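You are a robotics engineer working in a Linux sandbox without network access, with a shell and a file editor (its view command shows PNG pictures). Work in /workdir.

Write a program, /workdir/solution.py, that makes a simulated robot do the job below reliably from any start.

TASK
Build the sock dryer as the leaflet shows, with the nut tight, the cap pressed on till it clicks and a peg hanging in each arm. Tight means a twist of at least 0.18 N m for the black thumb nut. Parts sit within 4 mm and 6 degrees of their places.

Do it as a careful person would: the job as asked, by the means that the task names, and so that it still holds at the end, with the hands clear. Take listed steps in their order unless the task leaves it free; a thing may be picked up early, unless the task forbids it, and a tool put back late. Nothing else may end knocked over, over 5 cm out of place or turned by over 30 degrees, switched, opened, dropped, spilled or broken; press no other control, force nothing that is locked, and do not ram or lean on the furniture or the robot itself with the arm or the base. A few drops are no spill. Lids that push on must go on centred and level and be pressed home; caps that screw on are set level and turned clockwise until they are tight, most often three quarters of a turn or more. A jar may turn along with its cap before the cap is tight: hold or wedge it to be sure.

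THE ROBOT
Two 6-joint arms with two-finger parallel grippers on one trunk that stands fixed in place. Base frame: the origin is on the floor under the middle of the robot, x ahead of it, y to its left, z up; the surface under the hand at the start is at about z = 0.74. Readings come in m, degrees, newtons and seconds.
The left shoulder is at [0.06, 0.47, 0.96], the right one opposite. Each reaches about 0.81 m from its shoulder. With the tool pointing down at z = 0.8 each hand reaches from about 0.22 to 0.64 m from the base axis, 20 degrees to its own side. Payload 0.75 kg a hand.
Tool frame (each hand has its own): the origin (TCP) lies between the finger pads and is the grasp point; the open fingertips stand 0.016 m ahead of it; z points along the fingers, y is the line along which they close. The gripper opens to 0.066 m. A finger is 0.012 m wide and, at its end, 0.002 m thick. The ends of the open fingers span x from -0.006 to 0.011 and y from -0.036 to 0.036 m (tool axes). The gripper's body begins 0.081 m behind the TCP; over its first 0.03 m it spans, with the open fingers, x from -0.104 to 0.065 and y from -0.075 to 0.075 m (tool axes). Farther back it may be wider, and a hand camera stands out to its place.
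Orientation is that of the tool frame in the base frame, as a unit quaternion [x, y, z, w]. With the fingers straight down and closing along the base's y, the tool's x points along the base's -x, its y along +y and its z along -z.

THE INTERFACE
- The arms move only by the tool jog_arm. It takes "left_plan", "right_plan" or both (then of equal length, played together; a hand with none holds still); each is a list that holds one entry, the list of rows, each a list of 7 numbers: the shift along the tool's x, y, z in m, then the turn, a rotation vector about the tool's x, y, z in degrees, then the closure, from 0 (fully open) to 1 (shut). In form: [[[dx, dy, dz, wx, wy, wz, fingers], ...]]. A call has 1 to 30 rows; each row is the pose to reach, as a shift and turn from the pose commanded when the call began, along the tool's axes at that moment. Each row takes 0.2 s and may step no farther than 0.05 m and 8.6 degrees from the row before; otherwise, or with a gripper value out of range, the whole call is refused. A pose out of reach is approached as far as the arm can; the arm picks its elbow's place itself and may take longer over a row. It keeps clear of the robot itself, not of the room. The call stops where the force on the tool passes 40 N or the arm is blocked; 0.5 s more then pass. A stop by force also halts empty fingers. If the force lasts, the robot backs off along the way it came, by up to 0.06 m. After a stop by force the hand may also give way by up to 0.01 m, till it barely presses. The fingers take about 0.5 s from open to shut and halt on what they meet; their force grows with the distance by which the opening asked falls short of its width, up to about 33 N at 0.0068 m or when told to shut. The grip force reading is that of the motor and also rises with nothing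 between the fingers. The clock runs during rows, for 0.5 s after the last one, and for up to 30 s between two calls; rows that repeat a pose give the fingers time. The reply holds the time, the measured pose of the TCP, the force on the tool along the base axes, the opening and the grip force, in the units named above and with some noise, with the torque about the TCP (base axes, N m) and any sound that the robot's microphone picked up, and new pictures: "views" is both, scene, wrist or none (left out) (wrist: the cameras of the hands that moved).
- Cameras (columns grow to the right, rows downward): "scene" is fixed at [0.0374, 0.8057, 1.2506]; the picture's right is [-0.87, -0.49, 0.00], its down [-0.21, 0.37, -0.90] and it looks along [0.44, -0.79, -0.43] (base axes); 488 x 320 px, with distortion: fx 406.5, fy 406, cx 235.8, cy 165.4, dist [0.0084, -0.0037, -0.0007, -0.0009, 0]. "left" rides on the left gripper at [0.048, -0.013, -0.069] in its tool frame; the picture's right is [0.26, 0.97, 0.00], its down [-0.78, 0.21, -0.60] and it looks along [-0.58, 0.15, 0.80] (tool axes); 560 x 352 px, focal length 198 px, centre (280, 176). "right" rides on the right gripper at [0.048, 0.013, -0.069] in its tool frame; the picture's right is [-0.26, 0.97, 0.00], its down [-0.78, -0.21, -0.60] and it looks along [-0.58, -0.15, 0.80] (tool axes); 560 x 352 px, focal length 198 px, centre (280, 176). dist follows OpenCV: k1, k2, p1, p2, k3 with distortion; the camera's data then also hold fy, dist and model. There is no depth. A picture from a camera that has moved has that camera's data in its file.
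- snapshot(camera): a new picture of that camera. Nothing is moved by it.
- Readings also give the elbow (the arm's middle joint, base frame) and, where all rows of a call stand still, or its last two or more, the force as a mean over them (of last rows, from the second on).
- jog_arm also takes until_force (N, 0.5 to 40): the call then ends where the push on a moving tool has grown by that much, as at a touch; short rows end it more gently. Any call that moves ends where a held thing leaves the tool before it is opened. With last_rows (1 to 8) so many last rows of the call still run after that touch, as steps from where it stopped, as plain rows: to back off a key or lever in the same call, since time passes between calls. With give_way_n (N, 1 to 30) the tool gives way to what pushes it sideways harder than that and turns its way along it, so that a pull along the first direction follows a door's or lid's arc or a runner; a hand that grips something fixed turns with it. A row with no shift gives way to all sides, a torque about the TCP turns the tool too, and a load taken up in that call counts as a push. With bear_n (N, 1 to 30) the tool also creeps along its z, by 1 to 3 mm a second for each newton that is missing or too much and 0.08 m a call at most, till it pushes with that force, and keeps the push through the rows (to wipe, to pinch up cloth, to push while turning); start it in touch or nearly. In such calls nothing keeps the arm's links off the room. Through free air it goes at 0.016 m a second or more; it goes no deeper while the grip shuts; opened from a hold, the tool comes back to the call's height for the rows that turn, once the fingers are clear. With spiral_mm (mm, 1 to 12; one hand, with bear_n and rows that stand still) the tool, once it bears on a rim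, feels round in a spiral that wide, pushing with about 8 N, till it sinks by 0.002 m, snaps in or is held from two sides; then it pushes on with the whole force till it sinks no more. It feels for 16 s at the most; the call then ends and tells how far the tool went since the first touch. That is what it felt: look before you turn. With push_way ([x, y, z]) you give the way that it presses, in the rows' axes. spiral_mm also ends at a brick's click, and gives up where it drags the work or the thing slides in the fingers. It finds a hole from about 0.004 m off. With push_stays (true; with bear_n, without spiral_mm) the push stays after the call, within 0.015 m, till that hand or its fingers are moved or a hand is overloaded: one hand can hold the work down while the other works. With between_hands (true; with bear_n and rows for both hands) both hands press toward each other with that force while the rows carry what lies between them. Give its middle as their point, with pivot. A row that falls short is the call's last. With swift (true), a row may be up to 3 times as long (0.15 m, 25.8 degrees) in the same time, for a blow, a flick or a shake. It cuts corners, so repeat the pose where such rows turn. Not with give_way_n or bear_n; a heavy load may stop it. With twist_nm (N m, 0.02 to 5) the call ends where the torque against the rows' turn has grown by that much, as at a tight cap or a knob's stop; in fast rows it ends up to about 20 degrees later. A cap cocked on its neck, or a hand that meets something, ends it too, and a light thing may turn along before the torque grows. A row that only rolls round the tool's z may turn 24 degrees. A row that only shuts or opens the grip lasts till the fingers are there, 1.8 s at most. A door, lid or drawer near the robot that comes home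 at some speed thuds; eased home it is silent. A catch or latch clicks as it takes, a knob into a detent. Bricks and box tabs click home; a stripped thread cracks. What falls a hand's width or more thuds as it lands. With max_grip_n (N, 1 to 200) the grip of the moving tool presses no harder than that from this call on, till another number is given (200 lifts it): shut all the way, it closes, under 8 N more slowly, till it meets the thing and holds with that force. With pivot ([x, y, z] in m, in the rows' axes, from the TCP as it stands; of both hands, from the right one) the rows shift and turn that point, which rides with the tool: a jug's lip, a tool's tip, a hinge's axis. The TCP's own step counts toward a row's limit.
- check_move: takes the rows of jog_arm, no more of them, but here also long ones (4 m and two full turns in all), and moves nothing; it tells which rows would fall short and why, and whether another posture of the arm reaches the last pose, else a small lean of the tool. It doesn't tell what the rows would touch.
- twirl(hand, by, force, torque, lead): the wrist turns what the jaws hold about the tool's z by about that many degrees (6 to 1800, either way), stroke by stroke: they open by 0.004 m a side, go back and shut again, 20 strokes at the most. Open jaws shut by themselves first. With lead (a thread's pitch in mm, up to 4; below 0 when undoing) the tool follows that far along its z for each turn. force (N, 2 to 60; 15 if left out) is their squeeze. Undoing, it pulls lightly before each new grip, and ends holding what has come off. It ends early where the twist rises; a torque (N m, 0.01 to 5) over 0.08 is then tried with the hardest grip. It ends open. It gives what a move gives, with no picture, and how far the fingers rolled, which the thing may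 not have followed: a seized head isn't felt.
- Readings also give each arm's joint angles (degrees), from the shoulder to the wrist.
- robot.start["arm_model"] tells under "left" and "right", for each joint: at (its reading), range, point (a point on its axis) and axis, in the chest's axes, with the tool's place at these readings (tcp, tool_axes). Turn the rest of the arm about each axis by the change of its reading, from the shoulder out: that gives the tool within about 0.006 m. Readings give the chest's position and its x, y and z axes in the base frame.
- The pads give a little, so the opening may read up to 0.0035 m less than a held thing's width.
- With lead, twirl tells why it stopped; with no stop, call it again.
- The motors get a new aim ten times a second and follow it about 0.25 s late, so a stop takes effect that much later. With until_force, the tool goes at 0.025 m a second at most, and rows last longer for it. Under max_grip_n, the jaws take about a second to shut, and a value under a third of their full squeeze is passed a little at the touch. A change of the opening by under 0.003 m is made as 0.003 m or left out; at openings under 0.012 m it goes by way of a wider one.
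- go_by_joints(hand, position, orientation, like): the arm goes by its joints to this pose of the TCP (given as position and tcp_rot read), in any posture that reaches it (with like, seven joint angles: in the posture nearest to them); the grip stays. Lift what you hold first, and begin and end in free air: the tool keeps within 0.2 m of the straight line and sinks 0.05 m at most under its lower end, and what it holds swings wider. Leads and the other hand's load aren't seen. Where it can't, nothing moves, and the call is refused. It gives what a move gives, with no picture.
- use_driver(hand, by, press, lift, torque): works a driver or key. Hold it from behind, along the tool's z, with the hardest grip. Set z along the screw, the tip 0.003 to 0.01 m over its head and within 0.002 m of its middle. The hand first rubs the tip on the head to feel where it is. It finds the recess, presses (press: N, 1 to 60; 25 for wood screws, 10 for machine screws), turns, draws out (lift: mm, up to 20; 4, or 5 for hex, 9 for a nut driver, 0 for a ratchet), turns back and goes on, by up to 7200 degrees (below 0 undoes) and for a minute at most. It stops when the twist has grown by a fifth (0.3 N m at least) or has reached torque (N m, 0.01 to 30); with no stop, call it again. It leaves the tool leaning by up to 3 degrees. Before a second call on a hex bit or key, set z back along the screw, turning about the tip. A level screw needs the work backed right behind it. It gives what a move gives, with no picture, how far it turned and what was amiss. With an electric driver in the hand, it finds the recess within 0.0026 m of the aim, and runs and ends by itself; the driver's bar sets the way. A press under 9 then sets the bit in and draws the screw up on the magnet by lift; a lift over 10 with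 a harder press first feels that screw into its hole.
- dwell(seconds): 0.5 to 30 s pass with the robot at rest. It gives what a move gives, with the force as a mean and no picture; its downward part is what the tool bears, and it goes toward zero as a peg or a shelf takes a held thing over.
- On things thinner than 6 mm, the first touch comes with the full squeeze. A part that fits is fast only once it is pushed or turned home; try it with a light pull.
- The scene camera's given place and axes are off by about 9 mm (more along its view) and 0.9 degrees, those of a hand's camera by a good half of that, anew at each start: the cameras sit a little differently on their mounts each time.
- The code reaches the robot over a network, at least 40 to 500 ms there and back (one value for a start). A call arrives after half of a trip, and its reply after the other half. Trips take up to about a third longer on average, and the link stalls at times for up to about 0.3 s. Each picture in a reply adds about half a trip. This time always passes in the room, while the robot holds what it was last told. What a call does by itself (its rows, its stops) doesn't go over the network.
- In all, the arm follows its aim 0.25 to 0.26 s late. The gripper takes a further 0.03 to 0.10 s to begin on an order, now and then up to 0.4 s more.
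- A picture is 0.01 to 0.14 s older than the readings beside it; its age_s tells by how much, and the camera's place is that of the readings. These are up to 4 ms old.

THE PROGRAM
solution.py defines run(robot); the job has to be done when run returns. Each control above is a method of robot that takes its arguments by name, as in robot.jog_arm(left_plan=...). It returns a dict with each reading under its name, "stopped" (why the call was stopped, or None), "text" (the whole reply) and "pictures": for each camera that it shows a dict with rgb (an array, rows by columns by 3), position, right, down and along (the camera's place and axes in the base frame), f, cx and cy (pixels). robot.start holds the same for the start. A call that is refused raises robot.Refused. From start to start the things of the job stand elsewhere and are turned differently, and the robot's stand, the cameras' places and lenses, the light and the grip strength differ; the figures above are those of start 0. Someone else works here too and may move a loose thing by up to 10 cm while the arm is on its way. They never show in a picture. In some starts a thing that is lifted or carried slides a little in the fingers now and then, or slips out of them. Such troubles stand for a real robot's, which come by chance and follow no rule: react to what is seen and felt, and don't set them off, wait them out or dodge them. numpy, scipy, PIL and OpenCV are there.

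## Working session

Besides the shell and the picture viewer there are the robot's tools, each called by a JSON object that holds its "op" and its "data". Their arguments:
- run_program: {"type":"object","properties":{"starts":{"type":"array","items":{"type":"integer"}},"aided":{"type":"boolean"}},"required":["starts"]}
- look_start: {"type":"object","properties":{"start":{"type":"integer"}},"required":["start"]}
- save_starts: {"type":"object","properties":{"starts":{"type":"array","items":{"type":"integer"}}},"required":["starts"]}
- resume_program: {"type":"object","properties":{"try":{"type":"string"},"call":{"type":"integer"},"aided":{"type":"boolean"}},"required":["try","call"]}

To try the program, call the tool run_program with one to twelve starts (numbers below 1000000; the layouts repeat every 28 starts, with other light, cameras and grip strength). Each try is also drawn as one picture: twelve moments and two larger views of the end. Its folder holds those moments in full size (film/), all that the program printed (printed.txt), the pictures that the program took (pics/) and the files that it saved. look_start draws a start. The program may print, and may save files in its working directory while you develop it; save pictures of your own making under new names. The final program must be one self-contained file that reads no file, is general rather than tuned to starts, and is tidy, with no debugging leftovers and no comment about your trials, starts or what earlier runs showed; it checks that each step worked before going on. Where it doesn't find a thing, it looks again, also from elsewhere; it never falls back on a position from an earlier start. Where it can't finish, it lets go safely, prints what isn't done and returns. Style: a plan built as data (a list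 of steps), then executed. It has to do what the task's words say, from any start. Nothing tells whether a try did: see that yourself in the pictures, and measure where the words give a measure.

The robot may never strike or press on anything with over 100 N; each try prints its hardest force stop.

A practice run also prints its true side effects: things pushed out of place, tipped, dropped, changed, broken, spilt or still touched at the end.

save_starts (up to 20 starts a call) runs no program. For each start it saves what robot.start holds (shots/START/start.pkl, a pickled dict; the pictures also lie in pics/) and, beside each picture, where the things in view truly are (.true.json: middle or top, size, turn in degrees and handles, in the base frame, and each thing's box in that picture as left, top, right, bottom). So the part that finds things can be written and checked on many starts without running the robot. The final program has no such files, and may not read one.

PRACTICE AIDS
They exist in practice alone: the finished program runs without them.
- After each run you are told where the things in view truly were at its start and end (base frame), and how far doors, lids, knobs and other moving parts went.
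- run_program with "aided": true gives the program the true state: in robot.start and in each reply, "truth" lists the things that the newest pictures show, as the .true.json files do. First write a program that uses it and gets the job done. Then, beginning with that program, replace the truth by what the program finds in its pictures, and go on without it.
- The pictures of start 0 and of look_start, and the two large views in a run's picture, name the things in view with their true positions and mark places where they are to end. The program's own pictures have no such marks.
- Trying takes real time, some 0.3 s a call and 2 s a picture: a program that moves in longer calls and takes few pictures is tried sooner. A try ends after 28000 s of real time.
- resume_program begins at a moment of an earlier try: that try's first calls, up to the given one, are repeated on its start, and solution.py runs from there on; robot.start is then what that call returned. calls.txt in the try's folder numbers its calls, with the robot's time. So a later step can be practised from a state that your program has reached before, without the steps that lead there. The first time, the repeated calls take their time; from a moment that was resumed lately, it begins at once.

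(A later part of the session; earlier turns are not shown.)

```bash
cd /workdir; ls; wc -l src/*; cat src/a_math.py src/b_shapes.py
```

```text
ba0.pkl
dev.py
ex6.py
ex7.py
ex_lib.py
geo0.py
kin0.py
lib1.py
mk.py
model0.py
mont.py
o1.txt
o2.txt
off.py
old
pics
runs
s1.py
shots
solution.py
src
start0
t10.py
t11.py
t12.py
t13.py
t14.py
t15.py
t16.py
t17.py
t18.py
t19.py
t20.py
t21.py
t22.py
t8.py
t9.py
tab.py
v
  116 src/a_math.py
  132 src/b_shapes.py
   68 src/c_models.py
  191 src/d_arm.py
  216 src/e_vision.py
  143 src/f_search.py
  270 src/g_plan.py
  119 src/h_work.py
  118 src/i_build.py
 1373 total
from functools import cache, cached_property

import cv2
import numpy as np
from scipy.linalg import block_diag
from scipy.ndimage import uniform_filter
from scipy.sparse.csgraph import dijkstra
from scipy.spatial.transform import Rotation

DEG = np.pi / 180
EYE = np.eye(4)


# ---------------------------------------------------------------- poses (4 x 4, or stacks of them)

def turn(axis, angle):
    """Rotation about x, y or z (0, 1, 2)."""
    angle = np.asarray(angle, float)
    T = np.tile(EYE, angle.shape + (1, 1))
    i, j = (axis + 1) % 3, (axis + 2) % 3
    T[..., i, i] = T[..., j, j] = np.cos(angle)
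    T[..., j, i] = np.sin(angle)
    T[..., i, j] = -T[..., j, i]
    return T


def at(x=0.0, y=0.0, z=0.0):
    """Translation."""
    p = np.stack(np.broadcast_arrays(x, y, z), -1)
    T = np.tile(EYE, p.shape[:-1] + (1, 1))
    T[..., :3, 3] = p
    return T


def pose(six):
    """Pose from a shift and a rotation vector."""
    six = np.asarray(six, float)
    T = at(six[..., 0], six[..., 1], six[..., 2])
    T[..., :3, :3] = Rotation.from_rotvec(six[..., 3:].reshape(-1, 3)).as_matrix().reshape(six.shape[:-1] + (3, 3))
    return T


def six(T):
    """Shift and rotation vector of a pose."""
    w = Rotation.from_matrix(T[..., :3, :3].reshape(-1, 3, 3)).as_rotvec()
    return np.concatenate([T[..., :3, 3], w.reshape(T.shape[:-2] + (3,))], -1)


def inv(T):
    return np.linalg.inv(T)


def carry(T, points):
    """Points (n x 3) taken along by a pose."""
    return points @ np.swapaxes(T[..., :3, :3], -1, -2) + T[..., None, :3, 3]


def norm(v):
    return np.linalg.norm(v, axis=-1)


def apart(A, B):
    """Distance and angle between two poses."""
    d = six(inv(A) @ B)
    return norm(d[..., :3]), norm(d[..., 3:])


def blend(A, B, count):
    """Poses along the straight way from A (left out) to B."""
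    return A @ pose(np.linspace(0, 1, count + 1)[1:, None] * six(inv(A) @ B))


def wrap(angle, period=2 * np.pi):
    return (angle + period / 2) % period - period / 2


def ramp(x, zero, one):
    return np.clip((x - zero) / (one - zero), 0, 1)


def grid(*axes):
    """All combinations of the given values, one array for each."""
    return [a.ravel() for a in np.meshgrid(*axes, indexing='ij')]


# ---------------------------------------------------------------- kinematics

UPPER_ARM, ELBOW_OFFSET, FOREARM, WRIST = 0.3, 0.05955, 0.3, 0.1998
LOW = np.array([-175, -104, 2, -175, -105, -175]) * DEG
HIGH = np.array([175, 70, 178, 175, 122, 175]) * DEG
FLANGE = at(WRIST) @ turn(1, 90 * DEG)
DOWN = turn(1, 180 * DEG)


def links(q, shoulder):
    """Frames of upper arm, forearm and tool."""
    upper = shoulder @ turn(2, q[..., 0]) @ turn(1, q[..., 1])
    fore = upper @ at(ELBOW_OFFSET, 0, UPPER_ARM) @ turn(1, q[..., 2] - 90 * DEG)
    tool = fore @ at(FOREARM) @ turn(0, q[..., 3]) @ turn(1, q[..., 4]) @ turn(0, q[..., 5]) @ FLANGE
    return upper, fore, tool


def joints_for(tool, shoulder):
    """Both postures of the wrist that reach a pose (nan where it is out of reach)."""
    W = inv(shoulder) @ tool @ inv(FLANGE)
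    x, y, z = np.moveaxis(W[..., :3, 3], -1, 0)
    r, upper = np.hypot(x, y), np.hypot(UPPER_ARM, ELBOW_OFFSET)
    d = np.hypot(r, z)
    cosine = (upper ** 2 + d ** 2 - FOREARM ** 2) / (2 * upper * d)
    lean = np.arctan2(r, z) - np.arccos(np.where(abs(cosine) < 1, cosine, np.nan))
    pitch = np.arctan2(upper * np.cos(lean) - z, r - upper * np.sin(lean))
    waist, lift = np.arctan2(y, x), lean - np.arctan2(ELBOW_OFFSET, UPPER_ARM)
    M = turn(1, -pitch) @ turn(2, -waist) @ W
    bend = np.arccos(np.clip(M[..., 0, 0], -1, 1))
    return np.stack([np.stack([waist, lift, pitch + 90 * DEG - lift, np.arctan2(s * M[..., 1, 0], -s * M[..., 2, 0]),
                               s * bend, np.arctan2(s * M[..., 0, 1], s * M[..., 0, 2])], -1) for s in (1, -1)])


# ---------------------------------------------------------------- shapes

ROOM = 0.03


def ring(radius, z, corners=36, x=0.0, y=0.0, start=0.0):
    a = start + np.arange(corners) * 2 * np.pi / corners
    return np.c_[x + radius * np.cos(a), y + radius * np.sin(a), np.full(corners, z)]


def oblong(x0, x1, y0, y1, z):
    return np.array([[x0, y0, z], [x1, y0, z], [x1, y1, z], [x0, y1, z]], float)


def unit(v):
    return v / norm(v)[..., None]


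def along(a, b, step):
    """Evenly spread points between a and b."""
    count = int(norm(b - a) / step + 0.37) + 1
    return a + (b - a) * ((np.arange(count) + 0.5) / count)[:, None]


def depth_in(solids, points):
    """How far each point lies inside each convex solid (below 0: outside)."""
    planes = solids.reshape(-1, 4).astype(np.float32)
    heights = planes[:, :3] @ points.T.astype(np.float32) + planes[:, 3:]
    return -heights.reshape(solids.shape[:2] + (-1,)).max(1).T


class Shape:
    """Edge samples (point, direction, two face normals, smooth?), skin samples (point, normal) and convex solids."""

    def __init__(self, step, colour=None):
        self.step, self.colour = step, colour
        self.edges, self.skin, self.solids, self.balls, self.corners = [], [], [], [], []

    def line(self, a, b, normal, other, smooth=False):
        self.edges += [[*p, *unit(b - a), *normal, *other, smooth] for p in along(a, b, self.step)]

    def hole(self, outline, up=1):
        for a, b in zip(outline, np.roll(outline, -1, 0)):
            self.line(a, b, (0, 0, up), (0, 0, up))
        return self

    def loft(self, low, high, rims=(True, True), sides=True, solid=True):
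        """A convex body between two level outlines."""
        count, middle = len(low), (low + high) / 2
        out = unit(np.cross(np.roll(middle, -1, 0) - middle, high - low))
        for i in range(count):
            j = (i + 1) % count
            for outline, up, drawn in zip((low, high), (-1, 1), rims):
                if drawn:
                    self.line(outline[i], outline[j], (0, 0, up), out[i])
            if sides:
                self.line(low[i], high[i], out[i - 1], out[i], count >= 12)
            for a, b in zip(along(low[i], high[i], 0.005), along(low[j], low[j] + high[i] - low[i], 0.005)):
                if count < 16 or i % 2:
                    self.skin += [[*p, *out[i]] for p in along(a, b, 0.005)]
        if solid:
            few = slice(None, None, max(1, count // 12))
            normals = np.r_[out[few], [[0, 0, -1], [0, 0, 1]]]
            planes = np.c_[normals, -(normals * np.r_[low[few], low[:1], high[:1]]).sum(1)]
            planes[:-2, 3] += 0.03 * norm(low[0] - low.mean(0)) * (count >= 12)
            self.solids.append(planes[np.arange(14) % len(planes)])
            self.corners += [*low[few], *high[few]]
            self.balls.append([*middle.mean(0), norm(np.r_[low, high] - middle.mean(0)).max()])
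            for outline, up in ((low, -1), (high, 1)):
                x, y = grid(*[along(outline[:, k].min()[None], outline[:, k].max()[None], 0.005)[:, 0] for k in (0, 1)])
                face = np.c_[x, y, np.full(len(x), outline[0, 2])]
                self.skin += [[*p, 0, 0, up] for p in face[depth_in(self.solids[-1][None], face)[:, 0] > -1e-4]]
        return self

    def box(self, x0, x1, y0, y1, z0, z1, **options):
        return self.loft(oblong(x0, x1, y0, y1, z0), oblong(x0, x1, y0, y1, z1), **options)

    def post(self, radius, z0, z1, corners=36, x=0.0, **options):
        return self.loft(ring(radius, z0, corners, x), ring(radius, z1, corners, x), **options)

    def done(self, bores=()):
        """Drops the samples that lie inside the body or over a bore (x, radius)."""
        for name in ('edges', 'skin', 'solids', 'balls', 'corners'):
            setattr(self, name, np.array(getattr(self, name), float))
        points, split = self.edges[:, :3], 4e-4 * (self.edges[:, 6:9] - self.edges[:, 9:12])
        buried = np.maximum(depth_in(self.solids, points + split), depth_in(self.solids, points - split)).max(1)
        self.edges = self.edges[(buried < 1e-4) | (self.edges[:, 12] > 0)]
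        keep = depth_in(self.solids, self.skin[:, :3] + 5e-4 * self.skin[:, 3:]).max(1) < 0
        for x, radius in bores:
            keep &= np.hypot(self.skin[:, 0] - x, self.skin[:, 1]) > radius
        self.skin = self.skin[keep]
        return self

    @cached_property
    def field(self):
        low, high = self.corners.min(0) - ROOM, self.corners.max(0) + ROOM
        cell = norm(high - low) / 150
        axes = [np.arange(a, b, cell) for a, b in zip(low, high)]
        depth = [depth_in(self.solids, np.transpose(grid([x], *axes[1:]))).max(1) for x in axes[0]]
        return low.astype(np.float32), np.float32(1 / cell), -np.reshape(depth, [len(a) for a in axes])

    def distance(self, points):
        """How near the nearest of these points comes to the shape, up to ROOM (below 0: inside)."""
        low, scale, values = self.field
        cells = (points - low) * scale + 0.5
        cells = cells[((cells >= 0) & (cells < values.shape)).all(1)].astype(np.int32)
        return values[tuple(cells.T)].min(initial=ROOM)


class Thing:
    """A shape at a pose."""

    def __init__(self, kind, T, shape=None):
        self.kind, self.T, self.shape = kind, T, shape or SHAPES[kind]

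    def edges(self):
        E, R = self.shape.edges, self.T[:3, :3]
        return np.c_[carry(self.T, E[:, :3]), (E[:, 3:12].reshape(-1, 3) @ R.T).reshape(-1, 9), E[:, 12]]

    def skin(self):
        return np.c_[carry(self.T, self.shape.skin[:, :3]), self.shape.skin[:, 3:] @ self.T[:3, :3].T]

    def points(self):
        return carry(self.T, np.r_[self.shape.skin[:, :3], self.shape.corners])

    def solids(self):
        return self.shape.solids @ inv(self.T)

    def balls(self):
        return np.c_[carry(self.T, self.shape.balls[:, :3]), self.shape.balls[:, 3]]
```

```bash
cd /workdir; cat src/c_models.py src/d_arm.py
```

```text
# ---------------------------------------------------------------- the parts and the gripper

TABLE, BOARD = 0.740, 0.749
BOARD_SPAN = (-0.195, 0.1345, -0.44, 0.4395)
BASE_RADIUS, BASE_TOP, MAST_TOP = 0.071, 0.761, 0.970
SOCKET, TENON, RING = 0.020, -0.051, 0.041


def make_shapes():
    """Board, rim and mast have their origin under the mast, the parts at their middle."""
    board = Shape(0.008).box(*BOARD_SPAN, TABLE, BOARD, rims=(False, True), sides=False)
    board.skin = []
    for x in (0.0161, 0.0681):
        board.box(x - 0.004, x + 0.004, 0.1554, 0.4245, BOARD, 0.7696, rims=(False, True))
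    board.box(0.0582, 0.0922, -0.4352, -0.1502, 0.7995, 0.8065)
    for y in (-0.4352, -0.158):
        board.box(0.0582, 0.0922, y, y + 0.0078, BOARD, 0.7995, rims=(False, False))

    rim = Shape(0.008).box(*BOARD_SPAN, TABLE, BOARD, rims=(False, True), sides=False).hole(ring(BASE_RADIUS, BASE_TOP, 60)[::-1])

    mast = Shape(0.004).post(BASE_RADIUS, BOARD, BASE_TOP, 60, rims=(False, True)).post(0.0068, BASE_TOP, 0.926, 6, rims=(False, False))
    mast.post(0.0039, 0.926, MAST_TOP, 12, rims=(False, True))

    dish = Shape(0.003, 'teal').loft(ring(0.0395, -0.021, 60), ring(0.046, -0.0011, 60), solid=False).hole(ring(0.0427, -0.0011, 60))
    dish.post(0.0395, -0.021, -0.0164, 60, rims=(False, False), sides=False).hole(ring(0.0394, -0.0164, 60))
    for a in np.arange(12) * 30 * DEG:
        wall = [carry(turn(2, a), oblong(r - 0.003, r - 0.001, -0.26 * r, 0.26 * r, z)) for r, z in ((0.0415, -0.0164), (0.045, -0.0011))]
        dish.loft(*wall, rims=(False, False), sides=False)
    dish.post(0.0127, -0.0164, 0.021, rims=(False, True)).hole(ring(0.007, 0.021, 24)).hole(ring(0.007, -0.021, 24), -1)

    sleeve = Shape(0.003, 'white').post(0.013, -0.021, 0.021).hole(ring(0.007, 0.021, 24)).hole(ring(0.007, -0.021, 24), -1)

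    hub = Shape(0.003, 'teal').post(0.029, -0.0117, 0.0117, 48)
    hub.hole(ring(0.0069, 0.0117, 6, start=30 * DEG)).hole(ring(0.0069, -0.0117, 6, start=30 * DEG), -1)
    for a in np.arange(6) * 60 * DEG:
        hub.hole(carry(turn(2, a), oblong(SOCKET - 0.0045, SOCKET + 0.0045, -0.0045, 0.0045, 0.0117)))

    arm = Shape(0.003, 'white').box(-0.055, 0.03, -0.0046, 0.0046, 0.0031, 0.016).box(-0.055, -0.047, -0.0043, 0.0043, -0.0145, 0.0031)
    arm.post(0.0132, 0.0031, 0.016, x=RING).hole(ring(0.0074, 0.016, 24, RING)).hole(ring(0.0074, 0.0031, 24, RING), -1)

    disc = Shape(0.003, 'yellow').post(0.0271, -0.0047, 0.0047, 48).hole(ring(0.0042, 0.0047, 16)).hole(ring(0.0042, -0.0047, 16), -1)

    nut = Shape(0.003, 'black').post(0.0156, -0.0018, 0.008).post(0.0075, -0.008, -0.0018, rims=(True, False)).hole(ring(0.004, 0.008, 16))

    cap = Shape(0.003, 'teal').post(0.009, -0.010, 0.004, rims=(True, False)).loft(ring(0.009, 0.004), ring(0.005, 0.01), rims=(False, True))

    peg = Shape(0.003, 'pink').post(0.011, 0.018, 0.0287).box(-0.0054, 0.0054, -0.0036, 0.0036, -0.018, 0.018, rims=(False, False))
    peg.loft(oblong(-0.0038, 0.0038, -0.0036, 0.0036, -0.03), oblong(-0.0054, 0.0054, -0.0036, 0.0036, -0.018), rims=(True, False))

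    return dict(board=board.done(), rim=rim.done(), mast=mast.done(), dish=dish.done([(0, 0.008)]), sleeve=sleeve.done([(0, 0.008)]),
                hub=hub.done([(0, 0.008)]), arm=arm.done([(RING, 0.008)]), disc=disc.done([(0, 0.005)]),
                nut=nut.done([(0, 0.005)]), cap=cap.done(), peg=peg.done())


def make_hand():
    """One finger (its inner face at y = 0) and the gripper's body, in the tool frame."""
    tip, waist = oblong(-0.001, 0.011, 0, 0.002, 0.016), oblong(-0.013, 0.025, 0.004, 0.021, -0.04)
    bulge, root = oblong(-0.016, 0.034, 0.004, 0.026, -0.05), oblong(-0.018, 0.034, 0.005, 0.027, -0.063)
    finger = Shape(0.02).loft(waist, tip).loft(bulge, waist).loft(root, bulge).box(-0.018, 0.025, 0.005, 0.027, -0.081, -0.063)
    body = Shape(0.02).box(-0.026, 0.03, -0.075, 0.075, -0.124, -0.081).box(-0.032, 0.032, -0.032, 0.032, -0.225, -0.124)
    body.box(-0.104, -0.026, -0.024, 0.024, -0.14, -0.094).box(0.03, 0.065, -0.025, 0.025, -0.09, -0.064)
    return finger.done(), body.done()


SHAPES = make_shapes()
FINGER, PALM = make_hand()


# ---------------------------------------------------------------- arms

OPEN = 0.066
MIRROR = np.diag([1.0, -1, 1, 1])
SAG = np.array([0, 1.16, 1.03, 3, 1, 0]) * DEG
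FRICTION = np.array([0.12, 0.275, 0.34, 0.15, 0.15, 0.15]) * DEG
FRICTION_PER_LOAD = np.array([0, 0.5, 0, 0, 1, 0]) * DEG
# How far an arm may be from its drawing: base pose, joint zeros, bending under load, camera mount.
ERROR_SIZES = np.r_[0.04, 0.04, 0.004, np.array([0.3, 0.3, 5, 0.6, 0.5, 0.5, 3.5, 2, 3, 0.1, 0.3, 0.5, 0.5, 0.8, 0.1]) * DEG,
                    0.0035, 0.0035, 0.007, np.full(3, 0.35 * DEG)]


class Setback(Exception):
    """A step didn't go as planned."""


class Arm:
    """One arm: its readings, its true kinematics as far as learnt, and moves that allow for sag and friction."""

    def __init__(self, robot, side):
        self.robot, self.side = robot, side
        way = 1 if side == 'left' else -1
        self.way, self.signs = way, np.array([-way, 1, 1, -way, 1, -way])
        self.shoulder = at(0.06, 0.47 * way, 0.96)
        self.mount = at(0.0477, -0.0126 * way, -0.0685) @ turn(2, 165.17 * DEG * way) @ turn(1, 36.62 * DEG) @ turn(2, -90 * DEG)
        self.errors = np.zeros(len(ERROR_SIZES))
        self.sightings = []
        self.other = self.held = self.in_hand = self.command = None
        self.closure, self.slack, self.bias = 0.0, np.zeros(6), np.zeros(6)
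        self.read(robot.start)

    def joints(self, reply):
        """The joint angles of a reply, sharpened by its reading of the tool's place."""
        q = np.delete(reply[self.side + '_joint angles'], 2) * DEG * self.signs
        near = links(q + np.r_[np.zeros((1, 6)), np.eye(6) * 1e-5], self.shoulder)[2][:, :3, 3]
        J = (near[1:] - near[0]).T / 1e-5
        return q + J.T @ np.linalg.solve(J @ J.T + np.eye(3) * 0.03, reply[self.side + '_position'] - near[0])

    def read(self, reply):
        self.reply, self.q, self.width = reply, self.joints(reply), reply[self.side + '_width']

    def call(self, control, **arguments):
        try:
            reply = getattr(self.robot, control)(**arguments)
        except self.robot.Refused as refusal:
            raise Setback(f'the {self.side} arm cannot go on ({refusal})')
        self.read(reply)
        self.other.read(reply)
        return reply

    def loads(self, q):
        """Gravity's torque on each joint, as a lever of the hand's weight."""
        upper, fore, tool = links(q, self.shoulder)
        elbow, wrist, hand = fore[..., :3, 3], carry(fore, np.array([[FOREARM, 0, 0]]))[..., 0, :], tool[..., :3, 3]
        hand = (hand + wrist) / 2 - wrist
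        roll = fore @ turn(0, q[..., 3])
        levers = [(upper[..., :3, 1], hand + 1.6 * (wrist - elbow) + 2.6 * (elbow - upper[..., :3, 3])),
                  (upper[..., :3, 1], hand + 1.6 * (wrist - elbow)), (fore[..., :3, 0], hand), (roll[..., :3, 1], hand)]
        torques = [axis[..., 1] * lever[..., 0] - axis[..., 0] * lever[..., 1] for axis, lever in levers]
        return np.stack([0 * torques[0], *torques, 0 * torques[0]], -1)

    def frames(self, q, errors=None):
        """Where upper arm, forearm and tool truly are at these readings."""
        e = self.errors if errors is None else errors
        return links(q + e[..., 6:12] + e[..., 12:18] * self.loads(q), self.shoulder @ pose(e[..., :6]))

    def tool(self, q=None):
        return self.frames(self.q if q is None else q)[2]

    def camera(self, q, errors=None):
        e = self.errors if errors is None else errors
        return self.frames(q, e)[2] @ self.mount @ pose(e[..., 18:])

    def learn(self):
        """Fits the arm's errors to the camera poses that the pictures have shown."""
        q, seen, weights = map(np.array, zip(*self.sightings))
        trials = np.r_[np.zeros((1, len(self.errors))), np.eye(len(self.errors)) * 1e-5][:, None]
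        for _ in range(4):
            miss = six(inv(self.camera(q, self.errors + trials)) @ seen)
            J = np.moveaxis(miss[0] - miss[1:], 0, -1) / 1e-5
            surprise = np.einsum('ni,nij,nj->n', miss[0], weights, miss[0])
            JW = np.swapaxes(J, 1, 2) @ weights / (1 + surprise / max(12, 2 * np.median(surprise)))[:, None, None]
            self.errors = self.errors + np.linalg.solve((JW @ J).sum(0) + np.diag(ERROR_SIZES ** -2),
                                                        (JW @ miss[0][..., None]).sum(0)[:, 0] - self.errors / ERROR_SIZES ** 2)

    def postures(self, tool):
        """The readings at which the tool truly has this pose, for both postures of the wrist."""
        q = joints_for(tool, self.shoulder @ pose(self.errors[:6])) - self.errors[6:12]
        return q - self.errors[12:18] * self.loads(q - self.errors[12:18] * self.loads(q))

    def hand(self, q=None, width=None):
        """The gripper as things."""
        T, half = self.tool(q), (self.width if width is None else width) / 2
        return [Thing('palm', T, PALM)] + [Thing('finger', T @ side @ at(0, half), FINGER) for side in (EYE, MIRROR)]

    def points(self, q=None):
        """The whole arm, with what it holds, as an obstacle."""
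        upper, fore, tool = self.frames(self.q if q is None else q)
        rod = np.concatenate([ring(0.038, z, 10) for z in np.linspace(0, 0.3, 16)])
        parts = [thing.points()[::3] for thing in self.hand(q)] + [carry(upper, rod), carry(fore @ turn(1, 90 * DEG), rod)]
        if self.held:
            parts.append(Thing(self.held.kind, tool @ self.in_hand).points())
        return np.concatenate(parts)

    def aims(self, path):
        """Commands that make the soft joints follow a path of readings."""
        loads = self.loads(path)
        friction = FRICTION + FRICTION_PER_LOAD * abs(loads)
        before, aims = self.q, []
        for q, load, band in zip(path, loads, friction):
            self.slack = np.clip(self.slack + (q - before) / (0.08 * DEG), -1, 1)
            aims.append(q - SAG * load + band * self.slack + self.bias)
            before = q
        return np.array(aims)

    def anchor(self):
        """After a stop the commanded pose is unknown: commands the pose where the arm stands."""
        aim = self.q - SAG * self.loads(self.q) + self.bias
        T = links(aim, self.shoulder)[2]
        self.call('go_by_joints', hand=self.side, position=T[:3, 3].tolist(), like=np.insert(aim * self.signs / DEG, 2, 0).tolist(),
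                  orientation=Rotation.from_matrix(T[:3, :3]).as_quat().tolist())
        self.command, self.slack = aim, np.zeros(6)

    def jog(self, rows, closure=None, **options):
        """Plays poses given in the frame of the commanded tool. Tells whether all of them ran."""
        self.closure = self.closure if closure is None else closure
        rows = np.c_[six(rows) / [1, 1, 1, DEG, DEG, DEG], np.full(len(rows), self.closure)]
        reply = self.call('jog_arm', **{self.side + '_plan': [rows.tolist()]}, **options)
        if reply['stopped'] or any('out of reach' in key for key in reply):
            self.command = None
        return self.command is not None

    def follow(self, path, step=0.035, **options):
        """Follows straight pieces between postures, in rows no longer than the step. Tells whether all of them ran."""
        if self.command is None:
            self.anchor()
        aims = self.aims(self.between([self.q, *path], step)[1:])
        aims = self.between([self.command, *aims, aims[-1]], 0.045)[1:]
        for i in range(0, len(aims), 30):
            part, start = aims[i:i + 30], links(self.command, self.shoulder)[2]
            self.command = part[-1]
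            if not self.jog(inv(start) @ links(part, self.shoulder)[2], **options):
                return False
        return True

    def between(self, path, step):
        """The path, cut into pieces over which no part of the hand goes farther than the step."""
        out = [path[0]]
        for a, b in zip(path, path[1:]):
            tools = links(np.linspace(a, b, 9), self.shoulder)[2]
            shift, angle = apart(tools[:-1], tools[1:])
            size = max(8 * shift.max() / step, 8 * angle.max() / (step * 2.9), abs(b - a).max() / (step * 4.5))
            out += list(np.linspace(a, b, int(size) + 2)[1:])
        return np.array(out)

    def trace(self, tools, near=None):
        """The postures along a row of tool poses, or None where the arm can't follow them smoothly."""
        path = [self.q if near is None else near]
        for both in np.swapaxes(self.postures(tools), 0, 1):
            path.append(min(path[-1] + wrap(both - path[-1]), key=lambda q: abs(q - path[-1]).sum()))
        path = np.array(path)
        return path[1:] if ((path[1:] > LOW) & (path[1:] < HIGH)).all() and abs(np.diff(path, axis=0)).max() < 25 * DEG else None

    def glide(self, *tools, step=0.008, **options):
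        """Takes the tool through these poses in straight lines."""
        line = [self.tool()]
        for T in tools:
            shift, angle = apart(line[-1], T)
            line += list(blend(line[-1], T, int(max(shift, 0.3 * angle) / step) + 1))
        path = self.trace(np.array(line[1:]))
        if path is None:
            raise Setback(f'the {self.side} arm cannot reach that far')
        self.target = path[-1]
        return self.follow(path, **options)

    def settle(self, tool, tolerance, tries=5, step=0.008):
        """Goes to a pose in free air and corrects till the readings show it there."""
        for _ in range(tries):
            if not self.glide(tool, step=step):
                raise Setback(f'the {self.side} arm was stopped')
            self.bias = np.clip(self.bias + 0.5 * (self.target - self.q), -0.5 * DEG, 0.5 * DEG)
            if apart(self.tool(), tool)[0] < tolerance:
                break

    def fingers(self, width, force=200):
        """Opens to a width, or at 0 grips with a force."""
        if self.command is None:
            self.anchor()
        self.jog(np.array([EYE] * 3), 1 - min(width / OPEN, 1), max_grip_n=force)
```

```bash
cd /workdir; cat src/e_vision.py src/f_search.py
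```

```text
# ---------------------------------------------------------------- pictures

CAMERA_PLAY = np.r_[np.full(3, 0.001), np.full(3, 0.25 * DEG)]


def hidden(points, eye, things, margin):
    """Which points the things, grown by the margin, hide from the eye."""
    solids, balls = np.concatenate([t.solids() for t in things]), np.concatenate([t.balls() for t in things])
    rays, centres = points - eye, balls[:, :3] - eye
    reach = unit(rays) @ centres.T
    i, j = np.nonzero((norm(centres) ** 2 - reach ** 2 < (balls[:, 3] + 0.003) ** 2) & (reach - balls[:, 3] < norm(rays)[:, None]))
    at_eye = (solids[..., :3] @ eye + solids[..., 3] - margin)[j]
    rise = (solids[j, :, :3] @ rays[i, :, None])[..., 0]
    crossing = -at_eye / np.where(abs(rise) < 1e-9, 1e-9, rise)
    cut = np.where(rise <= -1e-9, crossing, 0).max(1) < np.where(rise > -1e-9, crossing, 1).min(1)
    return np.bincount(i[cut], minlength=len(points)) > 0


def surround(image):
    """The median around each pixel."""
    small = np.clip(image[2::4, 2::4], 0, 255).astype(np.uint8)
    return cv2.resize(cv2.medianBlur(small, 17).astype(np.float32), image.shape[::-1])


class Picture:
    """A hand camera's picture, with its pose as best known."""

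    def __init__(self, arm, data):
        self.arm, self.q, self.width, self.rgb = arm, arm.q, arm.width, data['rgb']
        self.other, self.other_q, self.other_width = arm.other, arm.other.q, arm.other.width
        self.f, self.centre = data['f'], np.array([data['cx'], data['cy']]) - 0.5
        self.size = np.array(self.rgb.shape[1::-1])
        self.tones = cv2.GaussianBlur(self.rgb.astype(np.float32), (0, 0), 0.6)
        self.maps = {}
        self.reset()

    def reset(self):
        self.T = self.guess = self.arm.camera(self.q)

    def tool(self):
        return self.T @ inv(self.guess) @ self.arm.tool(self.q)

    def project(self, points, T=None):
        X = carry(inv(self.T if T is None else T), points)
        return X[..., :2] / np.maximum(X[..., 2:], 1e-3) * self.f + self.centre, X[..., 2]

    def rays(self, pixels):
        return np.c_[(pixels - self.centre) / self.f, np.ones(len(pixels))] @ self.T[:3, :3].T

    def shows(self, points, things=()):
        """Which points lie in the picture with nothing in front of them."""
        uv, depth = self.project(points)
        seen = (depth > 0.02) & (uv > 3).all(1) & (uv < self.size - 4).all(1)
        slip = self.T @ inv(self.arm.camera(self.q))
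        fingers = [Thing(t.kind, slip @ t.T, t.shape) for t in self.arm.hand(self.q, self.width)[1:]]
        for blinds, margin in ((fingers, 0.0012), (self.other.hand(self.other_q, self.other_width), 0.002), (things, -4e-4)):
            if blinds:
                seen[seen] = ~hidden(points[seen], self.T[:3, 3], blinds, margin)
        return seen

    def outline(self, thing, things):
        """The thing's edge samples in view, some pixels apart (in its own frame)."""
        E, view = thing.shape.edges, carry(inv(thing.T), self.T[None, :3, 3])[0] - thing.shape.edges[:, :3]
        first, second = (view * E[:, 6:9]).sum(1) > 0, (view * E[:, 9:12]).sum(1) > 0
        E = E[np.where(E[:, 12] > 0, first != second, first | second)]
        uv, across = self.across(E, thing.T)
        cells = np.c_[uv / 3, np.arctan2(*across.T) % np.pi].astype(int) @ [4, 8192, 1]
        E = E[np.unique(cells, return_index=True)[1]]
        return E[self.shows(carry(thing.T, E[:, :3]), things)]

    def across(self, E, T):
        """Pixels of edge samples, and the direction across each edge."""
        uv = self.project(carry(T, E[:, :3]))[0]
        way = self.project(carry(T, E[:, :3] + 1e-4 * E[:, 3:6]))[0] - uv
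        return uv, unit(way[:, ::-1] * [-1, 1] + 1e-12)

    def edge_offsets(self, uv, across, width):
        """How far across each sample the nearest clear edge lies, and how clear it is."""
        steps = np.arange(-int(5 * width) - 3, int(5 * width) + 4) / 2
        line = uv[:, None] + steps[:, None] * across[:, None]
        tones = sum(cv2.remap(self.tones, (line + k * across[:, None, ::-1] * [-1, 1]).astype(np.float32), None, cv2.INTER_CUBIC,
                              borderMode=cv2.BORDER_REPLICATE) for k in (-1, 0, 1)) / 3
        slope = norm(tones[:, 2:] - tones[:, :-2])
        before, peak, after, steps = slope[:, :-2], slope[:, 1:-1], slope[:, 2:], steps[2:-2]
        strength = ((peak >= after) & (peak > before)) * 8 * peak / np.sqrt(abs(tones[:, 2:-2].mean(-1)) + 10)
        merit = np.minimum(strength, 30) * np.exp(-steps ** 2 / (2 * width ** 2))
        best = np.arange(len(uv)), merit.argmax(1)
        fine = 0.25 * (before - after)[best] / np.minimum((before - 2 * peak + after)[best], -1e-6)
        return steps[best[1]] + np.clip(fine, -0.25, 0.25), ramp(strength[best], 4, 16)

    def wood_offsets(self, uv, across, width):
        """The same for the step from wood to anything else, which can be told from far off."""
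        steps, span = np.arange(-int(3 * width) - 14, int(3 * width) + 15), min(int(width) + 2, 14)
        wood = np.cumsum(self.lookup(self.wood(), uv[:, None] + steps[:, None] * across[:, None]), 1)
        step, steps = (2 * wood[:, span:-span] - wood[:, 2 * span:] - wood[:, :-2 * span]) / (2 * span), steps[span:-span] + 0.5
        best = np.argmax(np.where(step > 0.6, step + 0.3 * np.exp(-steps ** 2 / (2 * width ** 2)), 0), 1)
        return steps[best], ramp(step[np.arange(len(uv)), best], 0.6, 0.9)

    def clear(self, things=()):
        """1 where the picture shows what lies on the table, 0 where a gripper or one of the things stands before it."""
        rays = self.rays(np.c_[tuple(grid(*[np.arange(1.5, n, 4) for n in self.size[::-1]]))][:, ::-1])
        ends = self.T[:3, 3] + rays * np.minimum((self.T[2, 3] - 0.79) / np.maximum(-rays[:, 2], 1e-3), 1)[:, None]
        clear = self.shows(ends, things).reshape(-1, self.size[0] // 4).astype(np.uint8)
        return cv2.resize(cv2.erode(clear, None, borderValue=0).astype(np.float32), self.size)

    def wood(self):
        """1 where wood shows, -1 where something else does, 0 behind the grippers."""
        if 'board' not in self.maps:
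            self.maps['board'] = (2 * self.colour('wood') - 1) * self.clear()
        return self.maps['board']

    def colour(self, name):
        """How much each pixel looks like a colour."""
        if name not in self.maps:
            r, g, b = np.moveaxis(self.tones * (1 + 0.8 * (self.tones / 255) ** 5), -1, 0)
            total = r + g + b + 30
            warm, green = (r - b) / total, (2 * g - r - b) / total
            light, wood = total / (6 * surround(total / 6) + 3), ramp(surround(warm * 500 + 100), 130, 150)
            grey = ramp(warm, 0.12, 0.06) * ramp(abs(green), 0.07, 0.04)
            self.maps.update(wood=ramp(warm, 0.06, 0.13), teal=ramp(green - warm, 0.06, 0.14), pink=ramp(green, -0.06, -0.12),
                             yellow=ramp(green, 0.04, 0.07) * ramp(warm, 0.03, 0.07),
                             white=grey * np.maximum(ramp(light, 1.03, 1.15), 0.8 * wood * ramp(light, 0.45, 0.65)),
                             black=ramp(warm, 0.16, 0.08) * ramp(abs(green), 0.1, 0.06) * ramp(light - 0.3 * wood, 0.9, 0.65))
        return self.maps[name]

    def lookup(self, image, uv):
        flat = np.clip(uv + 0.5, 0, self.size - 1).astype(np.int32) @ np.array([1, self.size[0]], np.int32)
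        return image.ravel()[flat]


def spread(thing, frame, millimetres, degrees):
    """How far a thing may be off along and about the axes of a frame, as shifts and turns in its own."""
    T = inv(thing.T) @ frame
    R = T[:3, :3]
    return np.block([[R, np.cross(T[:3, 3], R.T).T], [0 * R, R]]) * np.r_[np.array(millimetres) / 1000, np.array(degrees) * DEG]


def fit(pictures, things, free=None, widths=(2.5, 1.5, 1, 1), play=CAMERA_PLAY, seek=Picture.edge_offsets, blinds=()):
    """Moves the cameras (by their play, if any) and the free things (by their spreads) till the things' edges meet the pictures'.

    Gives each thing's share of edge samples that found an edge, and their number."""
    spreads = {**(free or {}), **{picture: play for picture in pictures if play is not None}}
    bodies = list(spreads)
    origins = inv(np.array([getattr(body, 'guess', body.T) for body in bodies]))
    stiffness = block_diag(*[inv(S @ S.T) if S.ndim == 2 else np.diag(S ** -2.0) for S in spreads.values()])
    outlines = [[(thing, E) for thing in things for E in [picture.outline(thing, [*things, *blinds])] if len(E)] for picture in pictures]
    for width in widths:
        H = stiffness.copy()
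        pull = -stiffness @ six(origins @ np.array([body.T for body in bodies])).ravel()
        found = {thing: np.zeros(2) for thing in things}
        for picture, parts in zip(pictures, outlines):
            picture.firmness = np.zeros((6, 6))
            for thing, E in parts:
                uv, across = picture.across(E, thing.T)
                offset, clear = seek(picture, uv, across, width)
                to_camera = inv(picture.T) @ thing.T
                X = carry(to_camera, E[:, :3])
                depth = np.maximum(X[:, 2], 0.02)
                slope = np.c_[across, -(across * X[:, :2]).sum(1) / depth] * (picture.f / depth)[:, None]
                blur = (0.5 * width) ** 2 + (2e-4 * picture.f / depth) ** 2
                weight = clear / blur / (1 + offset ** 2 / (4 * blur)) ** 2
                own = slope @ to_camera[:3, :3]
                slopes = {picture: np.c_[-slope, np.cross(slope, X)], thing: np.c_[own, np.cross(E[:, :3], own)]}
                if thing not in spreads:
                    picture.firmness += slopes[picture].T * weight @ slopes[picture]
                moving = [body for body in slopes if body in spreads]
                J = np.hstack([slopes[body] for body in moving])
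                index = np.concatenate([6 * bodies.index(body) + np.arange(6) for body in moving])
                H[np.ix_(index, index)] += J.T * weight @ J
                pull[index] += J.T @ (weight * offset)
                found[thing] += ((abs(offset) < 1.5 * np.sqrt(blur)) & (clear > 0.2)).sum(), len(E)
        for body, step in zip(bodies, np.linalg.solve(H, pull).reshape(-1, 6)):
            body.T = body.T @ pose(step)
    return {thing: (hits / max(count, 1), count) for thing, (hits, count) in found.items()}


def calibrate(pictures):
    """Lets the arms learn from pictures whose poses were fitted."""
    for picture in pictures:
        weight = picture.firmness @ inv(np.eye(6) + (0.5 * CAMERA_PLAY[:, None]) ** 2 * picture.firmness)
        picture.arm.sightings.append((picture.q, picture.T, weight))
    for arm in {picture.arm for picture in pictures}:
        arm.learn()


def over_board(x, y):
    """How far inside the board's edge a place lies."""
    x0, x1, y0, y1 = BOARD_SPAN
    return np.minimum(np.minimum(x - x0, x1 - x), np.minimum(y - y0, y1 - y))


def find_board(pictures):
    """The rough pose of the board; from then on it defines the frame that the arms are calibrated in."""
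    x, y = grid(np.arange(-0.225, 0.2, 0.015), np.arange(-0.51, 0.52, 0.015))
    inside = np.minimum(over_board(x, y), np.hypot(x, y) - BASE_RADIUS)
    marks, signs = np.c_[x, y, 0 * x + BOARD], np.sign(inside) * (abs(inside) < 0.06)
    x, y, yaw = grid(np.arange(0.3, 0.7, 0.02), np.arange(-0.26, 0.2, 0.02), np.arange(-16, 17, 4) * DEG)
    layouts, match = at(x, y) @ turn(2, yaw), 0
    for picture in pictures:
        uv, depth = picture.project(marks[signs != 0], inv(layouts) @ picture.T)
        match = match + (picture.lookup(picture.wood(), uv) * (depth > 0)) @ signs[signs != 0]
    return layouts[np.argmax(match)]


def align(pictures, layout, reach):
    """Learns the arms' errors afresh from where the pictures show the board; they may be some pixels (reach) off."""
    rim, fixed = [Thing('rim', layout)], [Thing('board', layout), Thing('mast', layout)]
    rounds = [(rim, Picture.wood_offsets, width) for width in (40, 30, 20, 15, 10, 7, 5, 4, 3, 2) if width <= reach]
    for things, seek, width in rounds + [(fixed, Picture.edge_offsets, width) for width in (2, 2, 1.5, 1)]:
        for picture in pictures:
            picture.reset()
            picture.arm.sightings.clear()
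            picture.match = fit([picture], things, widths=[width] * 2, play=4 * width * CAMERA_PLAY, seek=seek)[things[0]][0]
        calibrate(pictures)


# ---------------------------------------------------------------- finding parts

VOXEL = 0.002
RANDOM = np.random.default_rng(0)
LOOSE = np.r_[np.full(3, 0.003), np.full(3, 8 * DEG)]
# How parts may lie, as turns about their own x and y, and which poses look nearly alike.
LIES = dict(arm=[(0, 0), (0, 10), (180, 0), (90, 0), (-90, 0)], sleeve=[(0, 0), (90, 0)], peg=[(0, 0), (100, 0), (180, 0)])
TWINS = dict(arm=at(z=0.0096) @ turn(0, np.array([90, 180, 270]) * DEG) @ at(z=-0.0096), hub=turn(2, np.array([15, 30, 45]) * DEG))


def ground(points):
    """The height of table, board, rails or base under points given in the board's frame."""
    x, y = points[..., 0], points[..., 1]
    rails = (abs(abs(x - 0.0421) - 0.026) < 0.004) & (abs(y - 0.29) < 0.135)
    return np.where(rails, 0.7696, np.where(np.hypot(x, y) < BASE_RADIUS, BASE_TOP, np.where(over_board(x, y) > 0, BOARD, TABLE)))


class Volume:
    """How much each place over a stretch of the table has a colour in all the pictures that show it."""

    def __init__(self, pictures, colour, layout, low, high):
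        self.layout, self.low, self.count = layout, low, ((high - low) / VOXEL).astype(int)
        total, weight = np.zeros((2, *self.count[::-1]), np.float32)
        x, y = np.meshgrid(*[low[k] + VOXEL * np.arange(self.count[k]) for k in (0, 1)])
        for picture in pictures:
            camera = inv(layout) @ picture.T
            K = np.array([[picture.f, 0, picture.centre[0]], [0, picture.f, picture.centre[1]], [0, 0, 1]]) @ inv(camera)[:3]
            near = 0.04 / ((x - camera[0, 3]) ** 2 + (y - camera[1, 3]) ** 2 + (BOARD - camera[2, 3]) ** 2)
            near = (near * (K[2, 0] * x + K[2, 1] * y + K[2, 2] * BOARD + K[2, 3] > 0.03)).astype(np.float32)
            layers = np.dstack([picture.colour(colour) * picture.view, picture.view])
            for k in range(self.count[2]):
                plane = np.c_[K[:, :2] * VOXEL, K @ [*low[:2], low[2] + k * VOXEL, 1]]
                seen = cv2.warpPerspective(layers, plane, self.count[:2], flags=cv2.WARP_INVERSE_MAP | cv2.INTER_LINEAR)
                total[k] += seen[..., 0] * near
                weight[k] += seen[..., 1] * near
        self.values = (total / (weight + 0.25)).T.copy()

    def cells(self, points):
        return tuple(np.moveaxis(np.clip((points - self.low) / VOXEL + 0.5, 0, self.count - 1).astype(np.int32), -1, 0))

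    def erase(self, thing, fading=0.8):
        for shift in np.array(grid(*[[-0.002, 0, 0.002]] * 3)).T:
            self.values[self.cells(carry(inv(self.layout), thing.points()) + shift)] *= fading

    def guesses(self, kind, count):
        """Poses at which a part rests on the ground, lies within the colour and has none around it."""
        shape = SHAPES[kind]
        share = 1 + 3 * abs(shape.skin[:, 5]) * (kind == 'sleeve')
        skin = RANDOM.choice(shape.skin, min(80, len(share)), replace=False, p=share / share.sum())
        core, halo = skin[:, :3] - 0.001 * skin[:, 3:], skin[:, :3] + 0.006 * skin[:, 3:]
        halo = halo[depth_in(shape.solids, halo).max(1) < -0.004]
        feet = np.r_[RANDOM.permutation(shape.corners)[:40], skin[:30, :3]]

        def gap(T):
            points = carry(T, feet)
            return (points[..., 2] - ground(points)).min(-1)

        def merit(T):
            lit = 0.15 + np.maximum(T[..., 2, :3] @ skin[:, 3:].T, 0)
            return np.average(self.values[self.cells(carry(T, core))], -1, lit) - 0.7 * self.values[self.cells(carry(T, halo))].mean(-1)

        salient = np.maximum(self.values - 0.8 * uniform_filter(self.values, (45, 45, 1)), 0)[..., 4:] ** 3
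        spots = np.unravel_index(np.searchsorted(np.cumsum(salient, dtype=float), RANDOM.random(12000) * salient.sum(dtype=float)), salient.shape)
        lies = RANDOM.choice(LIES.get(kind, [(0, 0)]), 12000) * DEG
        T = turn(2, RANDOM.uniform(0, 2 * np.pi, 12000)) @ turn(0, lies[:, 0]) @ turn(1, lies[:, 1])
        T[:, :3, 3] = self.low + VOXEL * np.transpose(spots) - (T[:, :3, :3] @ RANDOM.choice(core, 12000)[..., None])[..., 0]
        T[:, 2, 3] -= gap(T)
        marks = core[:6] if kind == 'arm' else np.zeros((1, 3))
        for keep, size in zip((300, 300, 200, 200, 100, 100, 60, 60, 60, 60), np.geomspace(1, 0.25, 10)):
            T = T[distinct(T, merit(T), marks, keep, 0.006)]
            steps = RANDOM.normal(size=(len(T), 16, 6)) * LOOSE * size * (np.arange(16) > 0)[:, None]
            steps[..., 3:5] *= RANDOM.random((len(T), 16, 1)) < 0.5
            T = T[:, None] @ pose(steps)
            T = T[np.arange(len(T)), (merit(T) - 15 * np.maximum(abs(gap(T)) - 0.002, 0)).argmax(1)]
        T = T[distinct(T, merit(T), marks, count, 0.012)]
        return self.layout @ T[merit(T) > max(0.08, 0.4 * merit(T).max())]


def distinct(poses, merits, marks, count, gap):
    """The best poses that differ by a gap at the marks."""
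    order = np.argsort(-merits)[:3000]
    places, kept = carry(poses[order], marks), []
    while len(order) and len(kept) < count:
        kept.append(order[0])
        others = norm(places - places[0]).mean(1) > gap
        order, places = order[others], places[others]
    return kept


def best_views(pictures, thing, count):
    """The pictures that show a thing largest."""
    points = carry(thing.T, thing.shape.corners[::3])
    size = [(picture.lookup(picture.view, uv) * (depth > 0)).mean() / norm(picture.T[:3, 3] - thing.T[:3, 3])
            for picture in pictures for uv, depth in [picture.project(points)]]
    return [pictures[i] for i in np.argsort(size)[::-1][:count] if size[i] > 1]


def likeness(thing, pictures, blinds):
    """The share of a thing's upper faces that shows in its colour."""
    skin, found = thing.skin(), []
    for picture in pictures:
        facing = (skin[:, 5] > 0.5) & ((skin[:, 3:] * unit(picture.T[:3, 3] - skin[:, :3])).sum(1) > 0.2)
        points = skin[facing, :3][picture.shows(skin[facing, :3], [thing, *blinds])]
        found += list(picture.lookup(picture.colour(thing.shape.colour), picture.project(points)[0]))
    return np.sum(found) / (len(found) + 3)


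def refine(thing, pictures, blinds, rounds=((3, 2, 1.5), (1.5, 1, 1))):
    """Fits a thing's edges to the pictures and rates how well it is seen."""
    for widths in rounds:
        share, edges = fit(pictures, [thing], {thing: widths[0] * LOOSE}, widths, None, blinds=blinds)[thing]
    thing.rating = share * edges / (edges + 10) * ramp(likeness(thing, pictures, blinds), -0.2, 0.7)
    return thing


def best_twin(thing, pictures, blinds):
    while thing.rating > 0.45:
        best = max((refine(Thing(thing.kind, thing.T @ twin), pictures, blinds) for twin in TWINS.get(thing.kind, [EYE])), key=lambda twin: twin.rating)
        if best.rating < thing.rating + 0.015:
            break
        thing = best
    return thing


def search(kind, pictures, volume, known, count):
    """Up to so many parts of a kind that the pictures show besides the known things."""
    found, patience = [], 3
    while len(found) < count and patience:
        rated, patience = [], patience - 1
        for T in volume.guesses(kind, 3 + 2 * (count - len(found))):
            views = best_views(pictures, Thing(kind, T), 5)
            rated.append(best_twin(refine(Thing(kind, T), views, known + found), views, known + found))
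        for thing in sorted(rated, key=lambda thing: -thing.rating):
            overlap = max((depth_in(other.solids(), thing.points()).max(1) > -0.002).mean() for other in known + found if other.kind != 'board')
            if thing.rating > 0.74 and overlap < 0.25 and len(found) < count:
                found.append(thing)
                volume.erase(thing)
                patience = 3
            elif thing.rating < 0.5:
                volume.erase(thing, 0.98)
    return found
```

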